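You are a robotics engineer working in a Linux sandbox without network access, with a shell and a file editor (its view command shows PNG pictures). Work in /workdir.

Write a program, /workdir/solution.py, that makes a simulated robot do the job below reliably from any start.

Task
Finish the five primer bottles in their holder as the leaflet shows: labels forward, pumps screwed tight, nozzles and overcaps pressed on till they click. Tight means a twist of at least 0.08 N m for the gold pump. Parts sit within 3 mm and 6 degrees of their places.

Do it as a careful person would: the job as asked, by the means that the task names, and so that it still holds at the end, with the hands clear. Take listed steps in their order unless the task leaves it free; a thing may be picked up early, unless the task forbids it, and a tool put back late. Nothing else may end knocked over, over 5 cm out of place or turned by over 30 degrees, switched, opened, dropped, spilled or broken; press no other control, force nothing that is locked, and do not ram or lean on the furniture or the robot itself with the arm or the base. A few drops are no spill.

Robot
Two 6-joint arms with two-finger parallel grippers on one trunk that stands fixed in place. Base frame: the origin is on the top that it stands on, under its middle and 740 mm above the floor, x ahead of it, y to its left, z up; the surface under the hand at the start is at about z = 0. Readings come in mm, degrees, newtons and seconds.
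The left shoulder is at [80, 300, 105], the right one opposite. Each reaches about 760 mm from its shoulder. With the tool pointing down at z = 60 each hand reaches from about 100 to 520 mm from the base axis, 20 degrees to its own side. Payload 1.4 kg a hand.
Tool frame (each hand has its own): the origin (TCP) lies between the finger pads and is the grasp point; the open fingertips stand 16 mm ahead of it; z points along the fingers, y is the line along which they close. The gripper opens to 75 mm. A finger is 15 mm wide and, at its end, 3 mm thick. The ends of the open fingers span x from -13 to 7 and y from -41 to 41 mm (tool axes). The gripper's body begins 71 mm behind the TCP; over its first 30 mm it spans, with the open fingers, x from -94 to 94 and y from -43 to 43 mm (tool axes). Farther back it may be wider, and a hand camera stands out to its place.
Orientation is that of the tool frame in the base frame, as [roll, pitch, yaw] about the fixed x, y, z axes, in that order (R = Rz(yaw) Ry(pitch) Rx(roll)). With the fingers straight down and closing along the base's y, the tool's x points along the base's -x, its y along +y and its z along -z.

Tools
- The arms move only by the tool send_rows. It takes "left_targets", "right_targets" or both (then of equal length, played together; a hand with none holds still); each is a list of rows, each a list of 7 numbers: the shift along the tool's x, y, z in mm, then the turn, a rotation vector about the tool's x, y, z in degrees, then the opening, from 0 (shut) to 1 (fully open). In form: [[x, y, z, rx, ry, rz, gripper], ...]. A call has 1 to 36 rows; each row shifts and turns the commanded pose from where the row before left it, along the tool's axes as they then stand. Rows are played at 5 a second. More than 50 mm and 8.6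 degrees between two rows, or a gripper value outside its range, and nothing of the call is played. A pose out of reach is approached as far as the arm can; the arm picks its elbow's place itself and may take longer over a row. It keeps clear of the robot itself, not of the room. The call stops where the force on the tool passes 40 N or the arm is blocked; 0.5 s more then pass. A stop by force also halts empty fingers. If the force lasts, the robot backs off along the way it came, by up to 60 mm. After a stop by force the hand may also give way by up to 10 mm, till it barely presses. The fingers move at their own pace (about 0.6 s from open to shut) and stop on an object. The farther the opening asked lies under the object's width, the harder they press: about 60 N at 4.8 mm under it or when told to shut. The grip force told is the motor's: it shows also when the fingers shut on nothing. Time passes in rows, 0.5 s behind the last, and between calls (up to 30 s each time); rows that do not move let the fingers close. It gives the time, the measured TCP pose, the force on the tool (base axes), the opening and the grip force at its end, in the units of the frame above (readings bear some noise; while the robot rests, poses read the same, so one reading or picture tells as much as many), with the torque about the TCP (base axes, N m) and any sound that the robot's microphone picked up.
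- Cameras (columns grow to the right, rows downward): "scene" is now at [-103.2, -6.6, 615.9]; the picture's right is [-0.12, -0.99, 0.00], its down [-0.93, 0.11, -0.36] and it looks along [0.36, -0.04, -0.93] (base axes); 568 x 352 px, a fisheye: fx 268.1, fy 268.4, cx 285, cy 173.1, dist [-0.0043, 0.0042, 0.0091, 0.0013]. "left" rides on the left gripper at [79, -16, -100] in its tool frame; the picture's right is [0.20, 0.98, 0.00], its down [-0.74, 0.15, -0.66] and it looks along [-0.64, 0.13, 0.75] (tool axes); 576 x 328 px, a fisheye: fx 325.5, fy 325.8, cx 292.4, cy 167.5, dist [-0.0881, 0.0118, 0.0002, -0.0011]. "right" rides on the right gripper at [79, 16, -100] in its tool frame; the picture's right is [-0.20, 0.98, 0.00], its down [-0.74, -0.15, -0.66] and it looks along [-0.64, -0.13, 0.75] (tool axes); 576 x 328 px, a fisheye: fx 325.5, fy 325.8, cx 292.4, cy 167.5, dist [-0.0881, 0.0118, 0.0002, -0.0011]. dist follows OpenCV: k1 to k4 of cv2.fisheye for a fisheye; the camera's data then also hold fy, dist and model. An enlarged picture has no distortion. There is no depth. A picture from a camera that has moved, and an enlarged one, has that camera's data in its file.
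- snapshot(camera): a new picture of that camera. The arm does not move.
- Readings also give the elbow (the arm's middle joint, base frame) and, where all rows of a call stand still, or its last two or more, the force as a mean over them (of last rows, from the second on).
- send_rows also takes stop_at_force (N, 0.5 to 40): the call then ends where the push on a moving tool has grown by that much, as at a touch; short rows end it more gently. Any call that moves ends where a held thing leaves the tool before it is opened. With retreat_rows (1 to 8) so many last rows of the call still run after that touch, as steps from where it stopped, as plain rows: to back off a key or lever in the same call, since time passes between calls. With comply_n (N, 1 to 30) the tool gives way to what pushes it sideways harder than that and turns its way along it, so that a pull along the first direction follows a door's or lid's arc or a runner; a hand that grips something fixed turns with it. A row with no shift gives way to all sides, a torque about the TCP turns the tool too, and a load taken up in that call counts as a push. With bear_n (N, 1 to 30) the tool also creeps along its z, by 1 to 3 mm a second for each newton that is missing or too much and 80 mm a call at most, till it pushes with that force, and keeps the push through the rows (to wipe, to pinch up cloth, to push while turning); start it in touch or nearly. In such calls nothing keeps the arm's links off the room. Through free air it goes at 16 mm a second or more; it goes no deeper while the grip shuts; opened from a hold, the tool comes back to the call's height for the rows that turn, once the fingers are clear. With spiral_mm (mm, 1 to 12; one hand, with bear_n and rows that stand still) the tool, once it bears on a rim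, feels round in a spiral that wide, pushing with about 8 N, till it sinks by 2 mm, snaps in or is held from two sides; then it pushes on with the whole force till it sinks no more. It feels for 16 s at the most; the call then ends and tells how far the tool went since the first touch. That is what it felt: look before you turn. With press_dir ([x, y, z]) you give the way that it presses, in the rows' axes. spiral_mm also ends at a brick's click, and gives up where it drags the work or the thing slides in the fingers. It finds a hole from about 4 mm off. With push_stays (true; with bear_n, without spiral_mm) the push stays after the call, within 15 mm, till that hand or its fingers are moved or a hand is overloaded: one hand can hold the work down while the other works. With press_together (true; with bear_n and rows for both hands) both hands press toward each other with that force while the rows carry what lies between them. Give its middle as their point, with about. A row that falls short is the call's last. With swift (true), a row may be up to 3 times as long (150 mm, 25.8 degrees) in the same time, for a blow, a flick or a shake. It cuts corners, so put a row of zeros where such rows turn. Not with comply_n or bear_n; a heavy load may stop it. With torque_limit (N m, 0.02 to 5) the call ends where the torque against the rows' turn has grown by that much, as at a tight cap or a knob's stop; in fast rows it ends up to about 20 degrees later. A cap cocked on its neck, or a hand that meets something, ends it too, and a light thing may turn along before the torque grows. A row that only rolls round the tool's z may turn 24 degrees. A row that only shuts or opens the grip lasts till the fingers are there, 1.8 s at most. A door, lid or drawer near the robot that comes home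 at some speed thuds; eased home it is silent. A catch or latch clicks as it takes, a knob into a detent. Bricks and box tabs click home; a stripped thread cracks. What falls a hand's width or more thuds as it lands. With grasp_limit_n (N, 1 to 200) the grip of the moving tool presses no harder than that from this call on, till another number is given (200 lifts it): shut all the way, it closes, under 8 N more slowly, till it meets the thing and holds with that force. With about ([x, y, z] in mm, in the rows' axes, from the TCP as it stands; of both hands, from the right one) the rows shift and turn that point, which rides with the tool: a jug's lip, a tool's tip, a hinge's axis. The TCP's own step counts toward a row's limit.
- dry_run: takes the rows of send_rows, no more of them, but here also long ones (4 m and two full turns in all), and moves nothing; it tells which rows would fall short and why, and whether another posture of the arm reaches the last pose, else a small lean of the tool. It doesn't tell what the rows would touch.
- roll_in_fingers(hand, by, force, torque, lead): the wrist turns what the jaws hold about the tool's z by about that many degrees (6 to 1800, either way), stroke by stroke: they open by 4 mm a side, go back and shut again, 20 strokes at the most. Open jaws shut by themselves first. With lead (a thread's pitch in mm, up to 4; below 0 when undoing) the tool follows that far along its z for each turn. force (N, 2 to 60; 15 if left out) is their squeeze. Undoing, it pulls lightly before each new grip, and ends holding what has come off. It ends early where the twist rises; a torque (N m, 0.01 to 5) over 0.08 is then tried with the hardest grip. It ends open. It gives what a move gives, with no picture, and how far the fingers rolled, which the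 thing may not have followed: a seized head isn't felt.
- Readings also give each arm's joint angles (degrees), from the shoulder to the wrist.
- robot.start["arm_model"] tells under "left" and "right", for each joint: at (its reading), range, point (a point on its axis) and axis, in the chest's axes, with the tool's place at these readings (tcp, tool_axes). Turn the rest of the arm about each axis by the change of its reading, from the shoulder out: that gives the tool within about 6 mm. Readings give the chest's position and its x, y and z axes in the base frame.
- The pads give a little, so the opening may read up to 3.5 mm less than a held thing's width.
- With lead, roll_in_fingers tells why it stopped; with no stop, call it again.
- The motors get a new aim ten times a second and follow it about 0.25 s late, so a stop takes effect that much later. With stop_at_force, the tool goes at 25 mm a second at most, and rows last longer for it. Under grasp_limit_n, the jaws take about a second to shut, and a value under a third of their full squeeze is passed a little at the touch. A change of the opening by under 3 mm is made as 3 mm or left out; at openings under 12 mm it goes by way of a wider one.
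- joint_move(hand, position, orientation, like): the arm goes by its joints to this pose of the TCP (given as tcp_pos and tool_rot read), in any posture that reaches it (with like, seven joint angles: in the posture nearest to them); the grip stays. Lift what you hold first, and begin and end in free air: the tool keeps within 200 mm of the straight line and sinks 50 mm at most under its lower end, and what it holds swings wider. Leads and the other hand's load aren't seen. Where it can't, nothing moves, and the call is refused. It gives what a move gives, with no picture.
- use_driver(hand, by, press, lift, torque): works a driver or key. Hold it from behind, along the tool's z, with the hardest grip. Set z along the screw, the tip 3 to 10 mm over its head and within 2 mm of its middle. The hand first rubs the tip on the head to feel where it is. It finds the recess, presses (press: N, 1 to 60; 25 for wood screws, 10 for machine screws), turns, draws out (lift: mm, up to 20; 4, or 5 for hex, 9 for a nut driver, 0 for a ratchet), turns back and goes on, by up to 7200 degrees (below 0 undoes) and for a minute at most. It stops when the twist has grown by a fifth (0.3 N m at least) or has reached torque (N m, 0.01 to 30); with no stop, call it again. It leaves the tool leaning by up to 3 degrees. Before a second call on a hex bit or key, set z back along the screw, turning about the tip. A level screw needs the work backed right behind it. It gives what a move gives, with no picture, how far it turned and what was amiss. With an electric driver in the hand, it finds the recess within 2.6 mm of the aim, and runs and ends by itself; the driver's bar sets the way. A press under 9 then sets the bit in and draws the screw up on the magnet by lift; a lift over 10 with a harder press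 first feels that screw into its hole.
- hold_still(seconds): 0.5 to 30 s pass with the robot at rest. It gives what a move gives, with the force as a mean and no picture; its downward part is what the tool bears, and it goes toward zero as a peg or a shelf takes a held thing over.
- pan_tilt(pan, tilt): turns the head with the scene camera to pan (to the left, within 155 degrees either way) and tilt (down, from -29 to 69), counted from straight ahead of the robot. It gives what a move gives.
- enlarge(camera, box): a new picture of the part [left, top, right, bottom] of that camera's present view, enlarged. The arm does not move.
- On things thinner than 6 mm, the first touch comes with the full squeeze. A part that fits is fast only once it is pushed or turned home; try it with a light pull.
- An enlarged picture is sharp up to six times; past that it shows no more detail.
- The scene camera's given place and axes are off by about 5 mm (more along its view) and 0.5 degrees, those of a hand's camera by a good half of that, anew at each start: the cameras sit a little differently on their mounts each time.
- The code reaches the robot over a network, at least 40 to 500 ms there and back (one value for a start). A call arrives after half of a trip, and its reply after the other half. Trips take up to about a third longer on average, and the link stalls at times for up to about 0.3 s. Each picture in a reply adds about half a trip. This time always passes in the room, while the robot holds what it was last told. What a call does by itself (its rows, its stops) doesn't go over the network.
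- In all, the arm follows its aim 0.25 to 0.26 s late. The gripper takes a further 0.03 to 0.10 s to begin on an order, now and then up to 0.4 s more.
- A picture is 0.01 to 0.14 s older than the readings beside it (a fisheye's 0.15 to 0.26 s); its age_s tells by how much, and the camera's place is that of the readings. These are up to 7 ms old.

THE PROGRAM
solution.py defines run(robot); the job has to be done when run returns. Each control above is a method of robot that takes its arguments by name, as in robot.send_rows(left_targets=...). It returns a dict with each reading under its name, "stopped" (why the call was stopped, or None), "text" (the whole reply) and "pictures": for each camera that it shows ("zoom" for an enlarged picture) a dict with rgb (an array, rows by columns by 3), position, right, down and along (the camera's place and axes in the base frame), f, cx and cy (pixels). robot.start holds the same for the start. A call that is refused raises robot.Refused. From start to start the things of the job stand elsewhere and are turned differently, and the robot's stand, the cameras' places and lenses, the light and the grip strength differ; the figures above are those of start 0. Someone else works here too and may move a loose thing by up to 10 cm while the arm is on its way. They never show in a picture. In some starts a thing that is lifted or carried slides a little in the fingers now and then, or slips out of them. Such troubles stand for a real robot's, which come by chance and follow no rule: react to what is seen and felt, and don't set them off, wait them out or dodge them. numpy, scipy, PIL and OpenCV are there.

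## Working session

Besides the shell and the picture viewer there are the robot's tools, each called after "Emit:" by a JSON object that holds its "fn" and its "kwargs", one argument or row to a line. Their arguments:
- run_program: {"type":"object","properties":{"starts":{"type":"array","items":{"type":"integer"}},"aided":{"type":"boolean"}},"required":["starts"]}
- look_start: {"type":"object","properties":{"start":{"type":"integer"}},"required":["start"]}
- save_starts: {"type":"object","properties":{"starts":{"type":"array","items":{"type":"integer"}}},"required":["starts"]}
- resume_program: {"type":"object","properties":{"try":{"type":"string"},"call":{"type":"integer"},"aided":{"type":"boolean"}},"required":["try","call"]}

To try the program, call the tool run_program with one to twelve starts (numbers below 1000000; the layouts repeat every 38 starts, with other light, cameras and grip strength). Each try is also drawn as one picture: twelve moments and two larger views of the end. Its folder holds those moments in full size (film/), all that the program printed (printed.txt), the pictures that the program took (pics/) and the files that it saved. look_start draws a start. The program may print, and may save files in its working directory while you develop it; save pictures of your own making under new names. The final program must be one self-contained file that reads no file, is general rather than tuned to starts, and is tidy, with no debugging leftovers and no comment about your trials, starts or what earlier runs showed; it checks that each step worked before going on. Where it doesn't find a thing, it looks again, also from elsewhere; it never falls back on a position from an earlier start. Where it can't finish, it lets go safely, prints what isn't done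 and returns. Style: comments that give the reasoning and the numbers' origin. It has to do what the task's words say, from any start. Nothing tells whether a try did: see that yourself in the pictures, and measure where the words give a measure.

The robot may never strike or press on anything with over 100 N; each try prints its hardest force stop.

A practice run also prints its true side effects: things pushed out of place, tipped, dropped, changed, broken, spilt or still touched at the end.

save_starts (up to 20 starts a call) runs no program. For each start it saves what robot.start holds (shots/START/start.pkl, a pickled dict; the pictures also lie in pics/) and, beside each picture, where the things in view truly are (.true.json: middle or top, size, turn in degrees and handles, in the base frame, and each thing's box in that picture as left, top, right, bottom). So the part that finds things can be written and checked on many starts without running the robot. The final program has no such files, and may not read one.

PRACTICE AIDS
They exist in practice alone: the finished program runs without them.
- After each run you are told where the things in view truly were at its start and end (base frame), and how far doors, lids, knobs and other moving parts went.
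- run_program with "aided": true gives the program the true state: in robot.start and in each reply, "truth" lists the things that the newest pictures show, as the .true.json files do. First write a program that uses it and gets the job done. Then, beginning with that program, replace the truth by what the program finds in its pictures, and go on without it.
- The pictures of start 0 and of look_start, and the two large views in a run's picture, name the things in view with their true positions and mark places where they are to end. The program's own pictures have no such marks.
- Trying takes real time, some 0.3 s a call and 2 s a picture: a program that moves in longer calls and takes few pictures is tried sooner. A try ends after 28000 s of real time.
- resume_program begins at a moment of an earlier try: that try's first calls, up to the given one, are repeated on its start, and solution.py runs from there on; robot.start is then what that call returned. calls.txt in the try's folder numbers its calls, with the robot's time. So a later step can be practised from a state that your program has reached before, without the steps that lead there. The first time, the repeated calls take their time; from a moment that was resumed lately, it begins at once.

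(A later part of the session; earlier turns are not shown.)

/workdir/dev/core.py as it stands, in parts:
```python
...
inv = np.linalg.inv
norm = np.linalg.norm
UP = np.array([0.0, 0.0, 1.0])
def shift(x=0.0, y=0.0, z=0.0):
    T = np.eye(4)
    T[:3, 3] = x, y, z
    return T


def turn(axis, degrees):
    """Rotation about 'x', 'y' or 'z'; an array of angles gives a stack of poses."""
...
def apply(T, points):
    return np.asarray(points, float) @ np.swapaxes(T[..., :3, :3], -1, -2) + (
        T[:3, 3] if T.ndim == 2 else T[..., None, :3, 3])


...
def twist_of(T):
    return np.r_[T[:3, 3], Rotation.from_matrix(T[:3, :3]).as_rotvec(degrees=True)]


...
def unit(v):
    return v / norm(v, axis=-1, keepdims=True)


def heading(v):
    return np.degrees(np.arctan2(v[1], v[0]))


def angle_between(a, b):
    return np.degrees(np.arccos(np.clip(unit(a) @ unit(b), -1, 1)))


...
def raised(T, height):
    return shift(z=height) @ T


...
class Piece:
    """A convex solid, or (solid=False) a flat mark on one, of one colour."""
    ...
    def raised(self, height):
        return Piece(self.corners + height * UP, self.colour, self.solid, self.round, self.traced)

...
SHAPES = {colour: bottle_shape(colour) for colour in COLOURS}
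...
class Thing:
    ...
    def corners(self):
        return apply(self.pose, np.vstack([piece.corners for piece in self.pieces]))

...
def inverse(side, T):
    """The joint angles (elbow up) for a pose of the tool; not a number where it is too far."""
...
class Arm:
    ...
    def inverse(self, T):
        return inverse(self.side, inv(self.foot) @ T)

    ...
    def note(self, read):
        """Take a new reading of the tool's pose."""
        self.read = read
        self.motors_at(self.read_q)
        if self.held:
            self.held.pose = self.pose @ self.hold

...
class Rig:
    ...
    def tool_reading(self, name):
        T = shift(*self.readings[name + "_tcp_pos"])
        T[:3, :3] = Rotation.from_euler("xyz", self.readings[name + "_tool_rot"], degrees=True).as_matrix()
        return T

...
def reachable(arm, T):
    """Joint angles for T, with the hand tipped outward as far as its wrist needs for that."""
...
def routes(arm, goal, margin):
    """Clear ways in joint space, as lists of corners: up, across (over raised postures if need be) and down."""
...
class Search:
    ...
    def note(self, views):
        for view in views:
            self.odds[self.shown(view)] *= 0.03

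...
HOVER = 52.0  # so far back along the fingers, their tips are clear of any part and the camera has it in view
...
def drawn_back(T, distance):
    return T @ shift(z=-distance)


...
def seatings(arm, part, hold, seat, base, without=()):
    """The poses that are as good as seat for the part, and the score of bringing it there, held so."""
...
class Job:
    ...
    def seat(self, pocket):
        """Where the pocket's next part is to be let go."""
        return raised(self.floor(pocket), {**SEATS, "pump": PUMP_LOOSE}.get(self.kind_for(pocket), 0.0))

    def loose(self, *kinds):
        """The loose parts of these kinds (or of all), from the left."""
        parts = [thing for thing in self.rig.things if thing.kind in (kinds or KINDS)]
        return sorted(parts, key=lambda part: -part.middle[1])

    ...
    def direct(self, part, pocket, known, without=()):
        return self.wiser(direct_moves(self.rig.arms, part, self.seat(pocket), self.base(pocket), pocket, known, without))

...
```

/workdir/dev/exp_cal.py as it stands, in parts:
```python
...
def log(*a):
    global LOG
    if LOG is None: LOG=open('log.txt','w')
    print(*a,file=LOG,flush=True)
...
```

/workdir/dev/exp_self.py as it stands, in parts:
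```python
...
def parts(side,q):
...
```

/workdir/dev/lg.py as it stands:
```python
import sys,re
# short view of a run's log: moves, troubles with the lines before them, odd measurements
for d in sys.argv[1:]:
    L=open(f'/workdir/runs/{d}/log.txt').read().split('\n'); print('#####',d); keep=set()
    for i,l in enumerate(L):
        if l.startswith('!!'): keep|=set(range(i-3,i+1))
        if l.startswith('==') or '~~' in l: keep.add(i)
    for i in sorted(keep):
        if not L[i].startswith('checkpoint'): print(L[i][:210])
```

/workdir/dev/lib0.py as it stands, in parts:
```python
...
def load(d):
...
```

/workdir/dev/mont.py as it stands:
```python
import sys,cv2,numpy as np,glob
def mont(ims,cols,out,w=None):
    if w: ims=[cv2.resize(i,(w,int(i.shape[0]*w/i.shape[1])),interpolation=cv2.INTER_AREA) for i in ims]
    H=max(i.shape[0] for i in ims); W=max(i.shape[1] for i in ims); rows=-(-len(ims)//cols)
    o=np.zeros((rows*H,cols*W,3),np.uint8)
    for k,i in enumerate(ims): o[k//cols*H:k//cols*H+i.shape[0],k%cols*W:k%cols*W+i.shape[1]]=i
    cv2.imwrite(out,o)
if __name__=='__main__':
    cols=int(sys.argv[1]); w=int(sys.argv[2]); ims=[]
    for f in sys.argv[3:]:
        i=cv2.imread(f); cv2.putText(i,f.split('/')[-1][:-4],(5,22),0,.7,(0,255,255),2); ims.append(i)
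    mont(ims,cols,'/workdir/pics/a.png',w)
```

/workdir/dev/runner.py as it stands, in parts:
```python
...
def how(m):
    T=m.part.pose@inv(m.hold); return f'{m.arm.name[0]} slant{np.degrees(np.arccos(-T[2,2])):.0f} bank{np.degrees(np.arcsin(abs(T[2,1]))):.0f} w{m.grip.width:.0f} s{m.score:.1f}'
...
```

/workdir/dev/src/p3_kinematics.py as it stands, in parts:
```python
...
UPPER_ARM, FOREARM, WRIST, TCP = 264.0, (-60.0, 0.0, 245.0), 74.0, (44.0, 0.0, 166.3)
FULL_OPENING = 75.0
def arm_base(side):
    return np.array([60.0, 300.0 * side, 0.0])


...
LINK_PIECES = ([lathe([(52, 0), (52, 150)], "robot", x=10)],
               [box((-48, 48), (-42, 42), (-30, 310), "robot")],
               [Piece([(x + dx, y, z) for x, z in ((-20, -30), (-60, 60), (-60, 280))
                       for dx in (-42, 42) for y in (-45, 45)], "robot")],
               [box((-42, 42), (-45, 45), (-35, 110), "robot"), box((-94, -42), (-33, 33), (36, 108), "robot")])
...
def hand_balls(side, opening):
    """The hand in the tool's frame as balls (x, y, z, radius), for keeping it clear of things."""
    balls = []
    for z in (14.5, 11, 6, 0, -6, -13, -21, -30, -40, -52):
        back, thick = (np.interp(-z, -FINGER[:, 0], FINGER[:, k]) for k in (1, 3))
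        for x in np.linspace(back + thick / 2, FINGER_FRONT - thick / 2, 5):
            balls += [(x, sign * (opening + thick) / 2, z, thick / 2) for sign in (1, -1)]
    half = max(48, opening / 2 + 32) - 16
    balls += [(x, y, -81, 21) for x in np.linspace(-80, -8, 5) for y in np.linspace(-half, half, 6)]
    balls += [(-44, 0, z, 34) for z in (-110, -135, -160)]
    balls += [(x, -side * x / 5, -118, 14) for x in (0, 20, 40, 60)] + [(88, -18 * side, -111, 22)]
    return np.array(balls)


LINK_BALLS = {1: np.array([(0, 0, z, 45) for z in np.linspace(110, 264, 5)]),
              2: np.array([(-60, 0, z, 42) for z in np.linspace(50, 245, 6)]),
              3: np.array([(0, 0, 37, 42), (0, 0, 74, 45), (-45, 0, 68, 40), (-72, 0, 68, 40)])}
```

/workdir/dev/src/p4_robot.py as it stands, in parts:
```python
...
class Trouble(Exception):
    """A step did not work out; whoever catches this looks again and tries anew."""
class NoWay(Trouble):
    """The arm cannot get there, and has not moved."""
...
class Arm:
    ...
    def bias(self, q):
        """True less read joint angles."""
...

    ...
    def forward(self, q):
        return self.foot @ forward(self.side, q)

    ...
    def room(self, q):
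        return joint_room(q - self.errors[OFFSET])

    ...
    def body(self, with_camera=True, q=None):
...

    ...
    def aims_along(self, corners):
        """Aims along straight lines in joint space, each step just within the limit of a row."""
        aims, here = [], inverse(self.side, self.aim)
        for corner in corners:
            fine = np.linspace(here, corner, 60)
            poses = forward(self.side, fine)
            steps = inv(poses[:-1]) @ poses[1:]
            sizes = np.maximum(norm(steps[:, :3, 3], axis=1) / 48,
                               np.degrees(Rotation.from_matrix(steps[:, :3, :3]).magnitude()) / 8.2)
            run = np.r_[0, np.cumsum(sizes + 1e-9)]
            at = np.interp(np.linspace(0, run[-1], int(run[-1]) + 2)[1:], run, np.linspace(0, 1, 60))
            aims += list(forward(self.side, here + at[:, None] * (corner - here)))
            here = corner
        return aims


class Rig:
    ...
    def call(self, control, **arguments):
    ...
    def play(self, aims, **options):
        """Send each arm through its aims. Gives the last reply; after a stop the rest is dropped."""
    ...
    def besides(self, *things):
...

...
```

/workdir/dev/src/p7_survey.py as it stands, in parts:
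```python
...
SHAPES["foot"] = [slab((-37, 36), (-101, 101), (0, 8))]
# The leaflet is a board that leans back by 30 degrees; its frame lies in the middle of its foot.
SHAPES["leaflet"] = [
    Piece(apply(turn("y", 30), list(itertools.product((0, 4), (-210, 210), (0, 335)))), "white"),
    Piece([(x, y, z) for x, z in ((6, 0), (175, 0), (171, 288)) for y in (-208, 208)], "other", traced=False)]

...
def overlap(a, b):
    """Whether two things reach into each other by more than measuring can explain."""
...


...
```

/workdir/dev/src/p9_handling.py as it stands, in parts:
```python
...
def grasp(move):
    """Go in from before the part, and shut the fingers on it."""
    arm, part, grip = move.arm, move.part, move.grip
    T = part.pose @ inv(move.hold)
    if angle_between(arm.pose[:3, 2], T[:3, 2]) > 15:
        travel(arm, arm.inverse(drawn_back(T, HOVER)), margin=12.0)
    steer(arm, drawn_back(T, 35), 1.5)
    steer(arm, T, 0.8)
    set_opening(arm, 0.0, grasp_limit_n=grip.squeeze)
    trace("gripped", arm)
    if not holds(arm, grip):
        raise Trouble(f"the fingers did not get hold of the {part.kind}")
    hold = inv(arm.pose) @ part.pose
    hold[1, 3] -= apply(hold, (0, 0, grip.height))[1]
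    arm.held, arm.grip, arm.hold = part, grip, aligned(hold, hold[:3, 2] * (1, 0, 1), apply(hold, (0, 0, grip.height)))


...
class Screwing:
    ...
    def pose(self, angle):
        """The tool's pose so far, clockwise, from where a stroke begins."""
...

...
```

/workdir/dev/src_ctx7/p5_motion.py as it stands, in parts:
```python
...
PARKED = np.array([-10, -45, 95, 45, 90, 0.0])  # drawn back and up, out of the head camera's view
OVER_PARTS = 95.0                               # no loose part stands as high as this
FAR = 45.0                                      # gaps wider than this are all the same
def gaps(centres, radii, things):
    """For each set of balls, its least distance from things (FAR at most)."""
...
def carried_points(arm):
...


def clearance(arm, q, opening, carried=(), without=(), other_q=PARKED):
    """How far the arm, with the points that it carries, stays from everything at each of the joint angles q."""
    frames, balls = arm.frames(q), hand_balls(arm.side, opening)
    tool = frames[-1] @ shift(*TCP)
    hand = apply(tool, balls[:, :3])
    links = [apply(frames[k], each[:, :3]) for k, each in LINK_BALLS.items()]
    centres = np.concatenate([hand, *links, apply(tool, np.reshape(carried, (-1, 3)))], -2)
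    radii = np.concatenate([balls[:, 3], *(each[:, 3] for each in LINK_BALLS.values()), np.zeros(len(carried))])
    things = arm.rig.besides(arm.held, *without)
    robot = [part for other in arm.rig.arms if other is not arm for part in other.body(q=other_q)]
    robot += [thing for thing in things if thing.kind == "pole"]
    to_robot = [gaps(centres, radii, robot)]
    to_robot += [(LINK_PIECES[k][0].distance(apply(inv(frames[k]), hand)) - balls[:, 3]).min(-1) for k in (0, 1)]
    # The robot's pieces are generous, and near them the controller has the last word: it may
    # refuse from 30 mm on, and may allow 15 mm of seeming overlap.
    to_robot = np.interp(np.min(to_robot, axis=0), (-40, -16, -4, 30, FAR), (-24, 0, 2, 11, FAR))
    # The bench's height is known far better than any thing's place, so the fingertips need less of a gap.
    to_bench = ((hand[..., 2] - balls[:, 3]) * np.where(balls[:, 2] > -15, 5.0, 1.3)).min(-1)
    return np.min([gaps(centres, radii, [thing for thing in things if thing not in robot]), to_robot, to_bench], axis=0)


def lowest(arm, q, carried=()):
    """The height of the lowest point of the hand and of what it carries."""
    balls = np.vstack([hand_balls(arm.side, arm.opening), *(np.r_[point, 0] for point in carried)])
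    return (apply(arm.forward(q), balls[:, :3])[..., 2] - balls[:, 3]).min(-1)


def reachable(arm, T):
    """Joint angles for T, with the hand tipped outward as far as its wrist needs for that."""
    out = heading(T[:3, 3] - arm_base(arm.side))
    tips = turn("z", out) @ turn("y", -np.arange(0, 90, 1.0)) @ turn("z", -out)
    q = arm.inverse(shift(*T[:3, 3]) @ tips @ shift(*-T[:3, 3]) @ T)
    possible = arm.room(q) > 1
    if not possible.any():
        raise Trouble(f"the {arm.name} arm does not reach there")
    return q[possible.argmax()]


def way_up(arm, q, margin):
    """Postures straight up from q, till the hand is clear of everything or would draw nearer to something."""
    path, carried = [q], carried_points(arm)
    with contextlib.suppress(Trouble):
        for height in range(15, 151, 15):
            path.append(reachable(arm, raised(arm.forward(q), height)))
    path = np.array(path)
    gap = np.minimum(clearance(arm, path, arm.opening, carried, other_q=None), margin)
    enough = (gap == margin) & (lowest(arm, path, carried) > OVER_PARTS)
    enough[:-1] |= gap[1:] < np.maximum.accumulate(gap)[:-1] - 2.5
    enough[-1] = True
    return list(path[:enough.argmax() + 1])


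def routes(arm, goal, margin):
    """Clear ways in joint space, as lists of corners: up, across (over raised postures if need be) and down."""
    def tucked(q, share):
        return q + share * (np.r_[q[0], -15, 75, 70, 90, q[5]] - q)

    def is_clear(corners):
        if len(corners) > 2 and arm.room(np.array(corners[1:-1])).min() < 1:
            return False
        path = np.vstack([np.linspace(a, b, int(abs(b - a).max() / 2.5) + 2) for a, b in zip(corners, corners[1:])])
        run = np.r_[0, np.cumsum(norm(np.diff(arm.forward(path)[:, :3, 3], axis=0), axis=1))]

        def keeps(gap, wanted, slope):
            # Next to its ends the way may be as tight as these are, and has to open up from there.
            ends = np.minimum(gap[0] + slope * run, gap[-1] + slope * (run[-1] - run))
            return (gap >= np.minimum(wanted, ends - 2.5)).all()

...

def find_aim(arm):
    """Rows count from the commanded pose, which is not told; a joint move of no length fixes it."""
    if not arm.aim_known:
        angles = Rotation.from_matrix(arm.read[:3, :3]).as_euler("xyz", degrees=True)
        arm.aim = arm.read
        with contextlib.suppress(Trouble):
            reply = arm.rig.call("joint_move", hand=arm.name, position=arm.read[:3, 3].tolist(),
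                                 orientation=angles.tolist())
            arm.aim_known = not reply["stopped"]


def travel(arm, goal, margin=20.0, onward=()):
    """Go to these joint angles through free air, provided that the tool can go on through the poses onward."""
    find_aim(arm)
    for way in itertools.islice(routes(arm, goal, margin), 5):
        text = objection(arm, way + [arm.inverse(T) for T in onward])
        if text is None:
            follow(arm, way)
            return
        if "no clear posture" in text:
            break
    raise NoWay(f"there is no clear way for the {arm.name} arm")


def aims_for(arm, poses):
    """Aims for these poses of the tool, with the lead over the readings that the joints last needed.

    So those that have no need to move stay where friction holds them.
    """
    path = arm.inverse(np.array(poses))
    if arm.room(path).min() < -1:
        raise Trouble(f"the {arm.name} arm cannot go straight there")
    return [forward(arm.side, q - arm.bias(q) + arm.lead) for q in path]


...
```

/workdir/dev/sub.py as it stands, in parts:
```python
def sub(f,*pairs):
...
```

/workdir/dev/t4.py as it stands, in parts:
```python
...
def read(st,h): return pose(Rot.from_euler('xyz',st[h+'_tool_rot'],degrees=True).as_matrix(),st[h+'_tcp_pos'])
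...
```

```bash
cd /workdir/dev; python lg.py 033_start6 | grep -v "File " | cut -c1-330 | head -60; cat /workdir/runs/0{28,30,33}_start*/log.txt | grep -E "measure (stack|holder)" | awk '{print $3,$5,$7}' | sort -k2 -n | head -14
```

```text
##### 033_start6
== [149 253s 184r] pump(242,10,34|129) r slant9 bank0 w4 s10.7 -> pump(315,-270,12|90) [0, 0, 0, 0, 0]
== [171 297s 236r] green(146,145,38|0) r slant45 bank0 w34 s11.1 -> 0 [0, 0, 0, 0, 0]
  lags 4 3 1 1 1 2 3 4 5 5
  [183] gripped width 33.7 force 29.6
  [185] hold green score 0.98 seen 0.68 moved [ 0.7 -0.2  0.2  0.2  1.5 -0.2]
!! [185 313s 254r] the green cannot be brought there as it is held | stopped=None 1.77 times; it has an f, cx and cy of its own
== [268 456s 417r] green(389,165,38|0) r slant45 bank0 w34 s11.1 -> 0 [0, 0, 0, 0, 0]
  lags 1 3 2 3 3 3 3 4 4 4
  [280] gripped width 33.7 force 30.0
  [282] hold green score 0.94 seen 0.74 moved [ 0.7 -0.1 -1.8 -0.   1.3  0.5]
!! [282 473s 434r] the green cannot be brought there as it is held | stopped=None 1.73 times; it has an f, cx and cy of its own
== [329 548s 525r] green(389,164,38|0) r slant45 bank0 w34 s11.1 -> 0 [0, 0, 0, 0, 0]
  lags 5 5 1 1 1 2 2 3 2 2
  [341] gripped width 33.7 force 30.3
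  [343] hold green score 0.96 seen 0.68 moved [-0.6 -0.1 -0.4 -0.1  1.5  0.2]
!! [343 564s 546r] the green cannot be brought there as it is held | stopped=None 1.77 times; it has an f, cx and cy of its own
== [428 710s 703r] green(388,166,38|0) l slant15 bank0 w34 s11.6 -> 0 [0, 0, 0, 0, 0]
== [455 747s 740r] yellow(337,410,38|0) l slant15 bank0 w34 s11.5 -> 1 [1, 0, 0, 0, 0]
== [478 783s 772r] orange(318,112,38|0) l slant8 bank0 w34 s11.6 -> 2 [1, 1, 0, 0, 0]
== [509 827s 809r] pink(405,67,38|0) l slant15 bank0 w34 s11.5 -> 3 [1, 1, 1, 0, 0]
== [537 868s 843r] purple(353,309,38|0) l slant15 bank0 w34 s11.6 -> 4 [1, 1, 1, 1, 0]
== [569 916s 882r] pump(358,1,12|90) l slant7 bank0 w25 s8.4 -> pump(150,-60,12|90) [1, 1, 1, 1, 1]
== [591 951s 911r] pump(150,-60,12|90) r slant32 bank12 w25 s9.7 -> 1 [1, 1, 1, 1, 1]
  [592] measure pump score 0.06 seen 0.57 moved [ -0.1 -12.7  -0.    0.   -0.   -1.4]
  [592] measure pump score 0.03 seen 0.57 moved [-0.3 -0.5 -0.  -0.   0.   0.5]
!! [592 951s 912r] the pump is not where it should be | stopped=None 2.20 times; it has an f, cx and cy of its own
== [677 1101s 1023r] pump(404,-46,12|90) r slant15 bank0 w25 s8.5 -> pump(435,-285,12|90) [1, 1, 1, 1, 1]
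== [700 1134s 1048r] pump(435,-284,12|90) r slant38 bank0 w25 s11.3 -> 4 [1, 1, 1, 1, 1]
== [766 1265s 1158r] pump(150,-106,12|90) r slant0 bank0 w9 s8.3 -> pump(390,0,12|90) [1, 1, 1, 1, 2]
== [788 1300s 1187r] pump(390,-0,12|90) r slant22 bank0 w25 s11.0 -> 0 [1, 1, 1, 1, 2]
== [862 1444s 1301r] pump(444,-142,12|90) l slant39 bank12 w4 s6.3 -> pump(405,-60,12|87) [2, 1, 1, 1, 2]
== [889 1484s 1332r] pump(405,-59,12|90) r slant30 bank0 w25 s9.8 -> 1 [2, 1, 1, 1, 2]
== [962 1630s 1507r] pump(491,-187,12|90) r slant50 bank36 w4 s5.3 -> pump(390,60,12|90) [2, 2, 1, 1, 2]
== [983 1661s 1548r] pump(389,60,12|90) r slant37 bank0 w25 s11.3 -> 2 [2, 2, 1, 1, 2]
== [1053 1795s 1744r] pump(312,-268,12|90) r slant37 bank0 w25 s8.4 -> pump(390,120,12|90) [2, 2, 2, 1, 2]
== [1075 1831s 1794r] pump(389,119,12|90) l slant23 bank0 w25 s11.4 -> 3 [2, 2, 2, 1, 2]
== [1149 1971s 1979r] nozzle(29,157,7|0) r slant30 bank0 w16 s11.2 -> 0 [2, 2, 2, 2, 2]
== [1181 2014s 2041r] nozzle(116,-23,7|0) r slant15 bank0 w16 s11.3 -> 1 [3, 2, 2, 2, 2]
== [1210 2052s 2090r] nozzle(354,-106,7|0) r slant15 bank0 w16 s11.3 -> 2 [3, 3, 2, 2, 2]
== [1243 2095s 2138r] nozzle(456,-117,5|0) r slant15 bank0 w16 s11.3 -> 3 [3, 3, 3, 2, 2]
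  [1244] measure nozzle score 0.99 seen 1.00 moved [-1.1  2.6 -0.7 -0.  -0.1 -1.9]
  lags 2 1 5 7 5 7 6 10 13 15
!! [1254 2109s 2148r] the right hand has met something | stopped=None 
== [1329 2228s 2236r] nozzle(453,-114,7|0) l slant38 bank0 w16 s11.1 -> 3 [3, 3, 3, 2, 2]
== [1362 2274s 2269r] nozzle(247,-389,7|0) r slant0 bank0 w16 s11.2 -> 4 [3, 3, 3, 3, 2]
== [1387 2311s 2296r] overcap(167,-0,15|0) r slant30 bank0 w25 s11.4 -> 0 [3, 3, 3, 3, 3]
== [1417 2357s 2328r] overcap(8,-147,15|0) l slant45 bank0 w25 s11.1 -> 2 [4, 3, 3, 3, 3]
== [1448 2403s 2360r] overcap(241,-268,15|0) r slant15 bank0 w25 s11.6 -> 3 [4, 3, 4, 3, 3]
== [1473 2439s 2382r] overcap(359,-318,15|0) r slant15 bank0 w25 s11.6 -> 4 [4, 3, 4, 4, 3]
  [1496] push aim -8 left 0.2 force 6.4 
  [1497] push aim -18 left -1.2 force 12.7 SNAP
!! [1500 2474s 2406r] no overcap can be taken | stopped=None 
  [1514] measure overcap score 0.23 seen 1.00 moved [-0.3  1.2  2.8  2.7  0.3  0.2]
stock [1599 2647s 2507r] ['overcap(253,-105,13|90)0.75']
!! [1599 2647s 2508r] no overcap can be taken | stopped=None 1.88 times; it has an f, cx and cy of its own
== [1692 2786s 2614r] overcap(161,-369,15|0) r slant15 bank0 w25 s5.8 -> 1 [4, 3, 4, 4, 4]
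stack 0.05 0.39
stack 0.06 0.39
stack 0.06 0.49
stack 0.16 0.46
stack 0.18 0.54
stack 0.19 0.45
stack 0.20 0.54
stack 0.23 0.41
stack 0.29 0.36
stack 0.29 0.37
stack 0.51 0.28
stack 0.59 0.47
stack 0.61 0.23
stack 0.62 0.33
```

```bash
cd /workdir/dev; grep -E "measure (stack|holder)" /workdir/runs/0{28,30,33}_start*/log.txt | awk '$6<0.62 {print $1,$2,$4,$6,$8}' | sed 's#/workdir/runs/##'; python - <<'E'
import pickle
L=pickle.load(open('/workdir/runs/033_start6/log.pkl','rb'))
for e in L:
    if e['name']=='dry_run' and 180<e['n']<350 and 'short' in e['reply']['text']: print(e['n'],e['reply']['text'][:300])
E
cat > t61.py <<'E'
from runner import *
d='/workdir/runs/033_start6'
import glob
c=max(k for k in (int(x.split('ck')[-1][:-4]) for x in glob.glob(d+'/ck*')) if k<=171)
job=pickle.load(open(f'{d}/ck{c}.pkl','rb')); g=job.rig; arm=g.arms[1]; part=job.loose('green')[0]
ms=sorted([m for m in job.direct(part,0,{}) if m.arm is arm],key=lambda m:-m.score); m=ms[0]; print(how(m))
goals,scores=seatings(arm,part,m.hold,job.seat(0),job.holder); print(scores)
for G in goals:
    T=G@inv(m.hold); print(arm.inverse(T),arm.inverse(raised(T,36)))
print([ (x.arm.name,how(x)) for x in sorted(job.direct(part,0,{}),key=lambda m:-m.score)[:8]])
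E
python t61.py; python mont.py 3 400 /workdir/runs/033_start6/dbg/0592_*.jpg /workdir/runs/033_start6/dbg/058[0-9]_*.jpg
```

```text
028_start1/log.txt: [831] stack 0.29 0.37
028_start1/log.txt: [854] stack 0.29 0.36
028_start7/log.txt: [927] stack 0.51 0.28
028_start7/log.txt: [1098] stack 0.59 0.47
033_start11/log.txt: [934] stack 0.61 0.23
033_start3/log.txt: [937] stack 0.06 0.49
033_start3/log.txt: [946] stack 0.05 0.39
033_start3/log.txt: [950] stack 0.06 0.39
033_start3/log.txt: [962] stack 0.16 0.46
033_start3/log.txt: [967] stack 0.19 0.45
033_start3/log.txt: [970] stack 0.23 0.41
033_start3/log.txt: [1305] stack 0.18 0.54
033_start3/log.txt: [1308] stack 0.20 0.54
r slant45 bank0 w34 s11.1
[  11.6 -118.1]
[ 78.2  48.3  55.9  64.4 132.7  73.8] [ 78.2  49.2  46.2  73.3 132.7  73.7]
[  59.6    nan    nan    nan   51.5 -130.4] [  59.5    nan    nan    nan   51.6 -130.5]
[('left', 'l slant15 bank0 w34 s11.5'), ('left', 'l slant8 bank0 w34 s11.5'), ('left', 'l slant23 bank0 w34 s11.4'), ('left', 'l slant0 bank0 w34 s11.4'), ('left', 'l slant7 bank0 w34 s11.1'), ('right', 'r slant45 bank0 w34 s11.1'), ('left', 'l slant30 bank0 w34 s10.4'), ('right', 'r slant53 bank0 w34 s10.3')]
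```

View /workdir/pics/a.png

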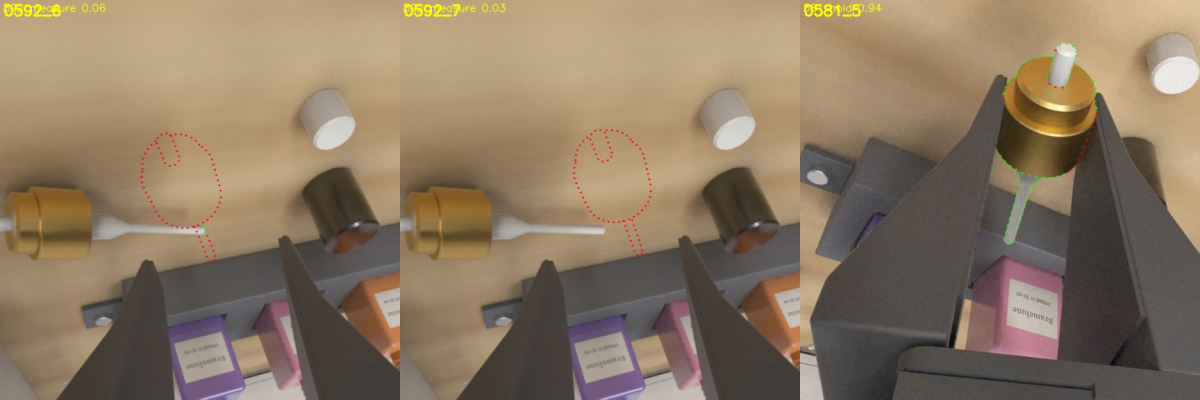

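```bash
cd /workdir/dev; cat >> t61.py <<'E'
L={e['n']:e for e in pickle.load(open(d+'/log.pkl','rb'))}
g.readings=L[184]['reply']
for a in g.arms: a.note(g.tool_reading(a.name))
print(g.arms[0].q,arm.q,g.arms[0].parked)
arm.held,arm.grip,arm.hold=part,m.grip,inv(arm.pose)@raised(part.pose,30); arm.opening=0.0; arm.note(arm.read)
print(twist_of(inv(m.hold)@arm.hold))
goals,scores=seatings(arm,part,arm.hold,job.seat(0),job.holder); print(scores)
for n in range(185,192): print(n,L[n]['name'],L[n]['reply']['text'][:100].replace('\n',' ') if L[n]['name']=='dry_run' else '')
ms=sorted([m for m in job.direct(part.at(raised(part.pose,-30)),0,{}) if m.arm is arm],key=lambda m:-m.score)
for x in ms[:6]: print(how(x),seatings(arm,part,x.hold,job.seat(0),job.holder)[1],x.hold[:3,:3].round(2).tolist())
print(arm.hold[:3,:3].round(2).tolist())
goal=reachable(arm,raised(goals[scores.argmax()]@inv(arm.hold),36)); print(goal)
print([len(w) for w in itertools.islice(routes(arm,goal,15.),3)])
E
python t61.py 2>&1 | tail -22 | cut -c1-250
```

```text
r slant45 bank0 w34 s11.1
[  11.6 -118.1]
[ 78.2  48.3  55.9  64.4 132.7  73.8] [ 78.2  49.2  46.2  73.3 132.7  73.7]
[  59.6    nan    nan    nan   51.5 -130.4] [  59.5    nan    nan    nan   51.6 -130.5]
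[('left', 'l slant15 bank0 w34 s11.5'), ('left', 'l slant8 bank0 w34 s11.5'), ('left', 'l slant23 bank0 w34 s11.4'), ('left', 'l slant0 bank0 w34 s11.4'), ('left', 'l slant7 bank0 w34 s11.1'), ('right', 'r slant45 bank0 w34 s11.1'), ('left', 'l slant
[ -9.6 -45.1  95.4  44.8  90.5   0.1] [ 78.4  12.6 111.4  12.8  87.7  -0.2] True
[ 5.   1.2 11.1 -0.7 -1.8 -0.3]
[   4.5 -118.1]
185 enlarge 
186 send_rows 
187 send_rows 
188 dry_run every row is in reach
189 send_rows 
190 enlarge 
191 send_rows 
r slant45 bank0 w34 s11.1 [  11.6 -118.1] [[-0.71, -0.0, -0.71], [0.0, 1.0, 0.0], [0.71, 0.0, -0.71]]
r slant53 bank0 w34 s10.3 [  11.3 -118.1] [[-0.61, -0.0, -0.79], [0.0, 1.0, -0.0], [0.79, 0.0, -0.61]]
r slant38 bank0 w34 s9.3 [   9.1 -118.1] [[-0.79, 0.0, -0.61], [-0.0, 1.0, -0.0], [0.61, -0.0, -0.79]]
[[-0.73, 0.0, -0.68], [-0.01, 1.0, 0.01], [0.68, 0.01, -0.73]]
[ 78.   47.3  51.5  69.5 130.7  73.6]
[]
```

```bash
cd /workdir/dev; cp -r src src_ctx8; grep -n "margin\|way_up\|objection\|routes(\|aims_along\|OVER_PARTS" src/*.py | grep -v "^src/p5" | cut -c1-170; cat sub.py; cat plansim.py | head -60
```

```text
src/p4_robot.py:108:    def aims_along(self, corners):
src/p6_calibration.py:146:        clear = (clearance(arm, q, FULL_OPENING) > 40) & (lowest(arm, q) > OVER_PARTS + 20)
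src/p6_calibration.py:159:                travel(arm, q[best], margin=35.0)
src/p7_survey.py:266:                if lowest(arm, q[k]) > OVER_PARTS and clearance(arm, q[k:k + 1], FULL_OPENING)[0] > 30:
src/p9_handling.py:114:        travel(arm, arm.inverse(drawn_back(T, HOVER)), margin=12.0)
src/p9_handling.py:156:            travel(arm, reachable(arm, raised(T, height)), margin=15.0, onward=[raised(T, -3)])
src/p9_handling.py:331:                travel(self.arm, reachable(self.arm, raised(self.pose(0), 42)), margin=15.0,
src/pa_job.py:74:        self.rig.play({arm: arm.aims_along([PARKED]) for arm in self.rig.arms})
src/pa_job.py:259:                        rise(arm, max(OVER_PARTS - arm.held.corners()[:, 2].min(), 5))
def sub(f,*pairs):
    f='/workdir/dev/src/'+f; s=open(f).read()
    for a,b in zip(pairs[::2],pairs[1::2]):
        assert s.count(a)==1,(f,a,s.count(a)); s=s.replace(a,b)
    open(f,'w').write(s)
from runner import *
L=pickle.load(open('layouts.pkl','rb')); start=pickle.load(open('../shots/0/start.pkl','rb'))
class Fake:
    Refused=KeyError
    def __init__(s): s.start=start
def approach_(moves):
    failed=collections.defaultdict(list)
    for m in moves:
        a=m.arm; T=m.part.pose@inv(m.hold); a.opening=m.grip.opening
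        if len(failed[a])<25 and not any(abs(a.inverse(T)-q).max()<9 for q in failed[a]):
            if next(routes(a,a.inverse(drawn_back(T,HOVER)),20.),None): return m
            failed[a].append(a.inverse(T))
core.approach=approach_
def make(s):
    job=Job(Fake()); g=job.rig
    for a in g.arms: a.note(forward(a.side,PARKED))
    fixed,parts=L[s]; g.things=[Thing(*x) for x in fixed+parts]; job.holder=H=g.things[0]
    g.things+=[Thing('pole',np.eye(4))]+[Thing('foot',shift(*arm_base(x))) for x in(1,-1)]+[Thing('other',H.pose,p) for p in FITTINGS]
    return job
def sim(job,s):
    t0=time.time(); out=[]; g=job.rig; n=0; low=[]
    while min(job.counts)<4 and n<36:
        n+=1
        if not any(job.loose(job.kind_for(k)) for k in job.open_pockets()):
            for k in job.open_pockets(): job.record(k,None)
            continue
        m=next(filter(None,map(job.approach,job.options())),None)
        if m is None:
            k=job.open_pockets()[0]; p=job.loose(job.kind_for(k))[0]; out.append('FAIL '+f(p)); job.record(k,p); continue
        k=m.pocket
        if k is None: out.append(f'{min(job.counts)}:{f(m.part)}->{f(m.part.at(m.goal))[-17:]} {how(m)}'); m.part.pose=come_to_rest(m.part,m.goal).pose
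        else:
            if m.score<EASY: low.append(f'{f(m.part)}{how(m)}')
            if m.part.kind=='pump':
                m.part.pose=m.goal; sc=Screwing(g,job.stacks[k],m.part).strokes()
                if not sc or sc[0][2]<150: out.append(f'span{sc and sc[0][2]}')
            job.record(k,m.part)
    print(s,f'{time.time()-t0:.0f}s',' | '.join(out),'LOW',*low,flush=True)
if __name__=='__main__':
    for s in map(int,sys.argv[1:] or L): sim(make(s),s)
```

```bash
cd /workdir/dev; python - <<'E'
from sub import sub
s=open('src/p5_motion.py').read()
old_clear=s[s.index('def clearance('):s.index('def lowest(')]
old_ways=s[s.index('def reachable('):s.index('def find_aim(')]
old_travel=s[s.index('def travel('):s.index('def aims_for(')]
sub('p5_motion.py',
'OVER_PARTS = 95.0                               # no loose part stands as high as this',
'OVER_PARTS = 110.0                              # well over a loose bottle (76), wherever it may have been put',
old_clear,'''def clearances(arm, q, opening, carried=(), without=(), other_q=None):
    """How far the arm and the points that it carries stay from things, robot and bench at each of the joint angles q."""
    frames, balls = arm.frames(q), hand_balls(arm.side, opening)
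    tool = frames[-1] @ shift(*TCP)
    hand = apply(tool, balls[:, :3])
    links = [apply(frames[k], each[:, :3]) for k, each in LINK_BALLS.items()]
    centres = np.concatenate([hand, *links, apply(tool, np.reshape(carried, (-1, 3)))], -2)
    radii = np.concatenate([balls[:, 3], *(each[:, 3] for each in LINK_BALLS.values()), np.zeros(len(carried))])
    things = arm.rig.besides(arm.held, *without)
    robot = [part for other in arm.rig.arms if other is not arm for part in other.body(q=other_q)]
    robot += [thing for thing in things if thing.kind == "pole"]
    to_robot = [gaps(centres, radii, robot)]
    to_robot += [(LINK_PIECES[k][0].distance(apply(inv(frames[k]), hand)) - balls[:, 3]).min(-1) for k in (0, 1)]
    # The robot's pieces are generous, and near them the controller has the last word: it may
    # refuse from 30 mm on, and may allow 15 mm of seeming overlap.
    to_robot = np.interp(np.min(to_robot, axis=0), (-40, -16, -4, 30, FAR), (-24, 0, 2, 11, FAR))
    # The bench's height is known far better than any thing's place, so the fingertips need less of a gap.
    to_bench = ((hand[..., 2] - balls[:, 3]) * np.where(balls[:, 2] > -15, 5.0, 1.3)).min(-1)
    return np.array([gaps(centres, radii, [thing for thing in things if thing not in robot]), to_robot, to_bench])


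def clearance(arm, q, opening, carried=(), without=()):
    """The least of these, once the other arm has drawn back."""
    return clearances(arm, q, opening, carried, without, PARKED).min(0)


''',
old_ways,'''def reachable(arm, T):
    """Joint angles for T, with the hand tipped outward as far as its wrist needs for that."""
    out = heading(T[:3, 3] - arm_base(arm.side))
    tips = turn("z", out) @ turn("y", -np.arange(0, 90, 1.0)) @ turn("z", -out)
    q = arm.inverse(shift(*T[:3, 3]) @ tips @ shift(*-T[:3, 3]) @ T)
    possible = arm.room(q + (0, 0, 0, 3, 0, 0)) > 1  # the controller keeps the wrist some degrees from its end
    if not possible.any():
        raise Trouble(f"the {arm.name} arm does not reach there")
    return q[possible.argmax()]


def way_out(arm, q, direction, margin):
    """Postures from q in that direction, till the hand is clear of everything or would draw nearer to something."""
    path, carried = [q], carried_points(arm)
    with contextlib.suppress(Trouble):
        for distance in range(15, 166, 15):
            path.append(reachable(arm, shift(*distance * direction) @ arm.forward(q)))
    path = np.array(path)
    gap = np.minimum(clearances(arm, path, arm.opening, carried)[:2], [[margin], [6]])
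    enough = (gap[0] == margin) & (lowest(arm, path, carried) > OVER_PARTS)
    enough[:-1] |= (gap[:, 1:] < np.maximum.accumulate(gap, 1)[:, :-1] - 2.5).any(0)
    enough[-1] = True
    return list(path[:enough.argmax() + 1])


def is_clear(arm, corners, margin):
    """Whether the way through these joint angles keeps that margin from things, and stays over all loose parts."""
    if len(corners) > 2 and arm.room(np.array(corners[1:-1])).min() < 3:
        return False
    path = np.vstack([np.linspace(a, b, int(abs(b - a).max() / 2.5) + 2) for a, b in zip(corners, corners[1:])])
    run = np.r_[0, np.cumsum(norm(np.diff(arm.forward(path)[:, :3, 3], axis=0), axis=1))]

    def keeps(gap, wanted, slope):
        # Next to its ends the way may be as tight as these are, and has to open up from there.
        ends = np.minimum(gap[0] + slope * run, gap[-1] + slope * (run[-1] - run))
        return (gap >= np.minimum(wanted, ends - 2.5)).all()

    if not keeps(lowest(arm, path, carried_points(arm)), OVER_PARTS - 10, 0.5):
        return False
    to_things, to_robot, _ = clearances(arm, path, arm.opening, carried_points(arm))
    return keeps(to_things, margin, margin / 160) and keeps(to_robot, 8, 0.03)


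def routes(arm, goal, least):
    """Clear ways in joint space, as lists of corners: out, across (over raised postures if need be) and in.

    Those come first that go straight up and down, and of these the ones with most room.
    """
    def tucked(q, share):
        return q + share * (np.r_[q[0], -15, 75, 70, 90, q[5]] - q)

    def directions(q):
        """Up, back along the fingers, and up and away from the arm's foot."""
        T = arm.forward(q)
        return UP, -T[:3, 2], unit(UP + 0.7 * unit((T[:3, 3] - arm_base(arm.side)) * (1, 1, 0)))

    def crossings(a, b):
        yield []
        for share in (0.15, 0.35, 0.65, 1.0):
            yield [tucked((a + b) / 2, share)]
            yield [tucked(a, share), tucked(b, share)]
        for _ in range(12):
            yield [tucked(q, dice.uniform(0.1, 1)) + dice.normal(0, (15, 10, 10, 10, 15, 15)) for q in (a, b)]

    dice = np.random.default_rng(0)
    for k, margin in itertools.product(range(3), (margin for margin in (36, 22, 12) if margin >= least)):
        out, back = (way_out(arm, q, directions(q)[k], margin) for q in (arm.q, goal))
        for across in crossings(out[-1], back[-1]):
            if is_clear(arm, [out[-1], *across, back[-1]], margin):
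                yield [*out[1:], *across, *back[::-1]]
                break


def follow(arm, corners):
    """Go through these true joint angles and come to rest. At speed the arm strays by over 15 mm, so it slows near things."""
    def pace(aims):
        gap = clearances(arm, aims + arm.bias(aims[0]), arm.opening, carried_points(arm))[0]
        return np.interp(gap, (15, FAR), (0.3, 1))

    aims = arm.aims_along([q - arm.bias(q) for q in corners], pace)
    if arm.rig.play({arm: aims + aims[-1:]})["stopped"]:
        raise Trouble(f"the {arm.name} arm was stopped on its way")
    arm.lead = inverse(arm.side, arm.aim) - arm.read_q


def objections(arm, corners):
    """Whether the controller has something against going through these joint angles, and whether against the last."""
    aims = arm.aims_along([q - arm.bias(q) for q in corners])
    aims = [arm.aim] + aims[::-(len(aims) // 36 + 1)][::-1]
    rows = [[*map(float, twist_of(inv(a) @ b)), arm.opening / FULL_OPENING] for a, b in zip(aims, aims[1:])]
    text = arm.rig.call("dry_run", **{arm.name + "_targets": rows})["text"]
    return "fall short" in text, "no clear posture" in text


''',
old_travel,'''def travel(arm, goal, onward=(), least=12):
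    """Go to these joint angles through free air, provided that the tool can go on through the poses onward."""
    find_aim(arm)
    for way in routes(arm, goal, least):
        refused, hopeless = objections(arm, way + [arm.inverse(T) for T in onward])
        if not refused:
            return follow(arm, way)
        if hopeless:
            break
    raise NoWay(f"there is no clear way for the {arm.name} arm")


''')
sub('p4_robot.py','''    def aims_along(self, corners):
        """Aims along straight lines in joint space, each step just within the limit of a row."""''','''    def aims_along(self, corners, pace=lambda q: 1.0):
        """Aims along straight lines in joint space; pace tells which share of a row's limit each step may take."""''',
'''            run = np.r_[0, np.cumsum(sizes + 1e-9)]''','''            run = np.r_[0, np.cumsum(sizes / pace(fine[1:]) + 1e-9)]''')
sub('p6_calibration.py','OVER_PARTS + 20)','OVER_PARTS + 10)','travel(arm, q[best], margin=35.0)','travel(arm, q[best], least=36)')
sub('p9_handling.py','''    if angle_between(arm.pose[:3, 2], T[:3, 2]) > 15:
        travel(arm, arm.inverse(drawn_back(T, HOVER)), margin=12.0)''','''    if norm(twist_of(inv(arm.pose) @ T)[3:]) > 15:
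        travel(arm, arm.inverse(drawn_back(T, HOVER)))''',
'margin=15.0, onward=[raised(T, -3)])','onward=[raised(T, -3)])',
''', 42)), margin=15.0,
''',''', 42)),
''')
sub('p3_kinematics.py','''    half = max(48, opening / 2 + 32) - 16
''','''    balls += [(-84, sign * (opening / 2 + 12), -57, 11) for sign in (1, -1)]  # the heels, as felt on the bench
    half = max(48, opening / 2 + 32) - 16
''')
sub('p7_survey.py','''# The leaflet is a board that leans back by 30 degrees; its frame lies in the middle of its foot.
SHAPES["leaflet"] = [
    Piece(apply(turn("y", 30), list(itertools.product((0, 4), (-210, 210), (0, 335)))), "white"),
    Piece([(x, y, z) for x, z in ((6, 0), (175, 0), (171, 288)) for y in (-208, 208)], "other", traced=False)]''',
'''# The leaflet is a board that leans back by 26 degrees; its frame lies in the middle of its foot.
SHAPES["leaflet"] = [
    Piece(apply(turn("y", 26), list(itertools.product((0, 4), (-210, 210), (0, 306)))), "white"),
    Piece([(x, y, z) for x, z in ((6, 0), (175, 0), (140, 272)) for y in (-208, 208)], "other", traced=False)]''')
E
sed -i 's/HOVER)),20.),None)/HOVER)),12),None)/' plansim.py
python build.py; python t61.py 2>&1 | tail -2; sed -i 's/routes(arm,goal,15.)/routes(arm,goal,12)/' t61.py; python t61.py | tail -2
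```

```text
[ 78.   47.3  51.5  69.5 130.7  73.6]
[12, 12, 16]
[ 78.   47.3  51.5  69.5 130.7  73.6]
[12, 12, 12]
```

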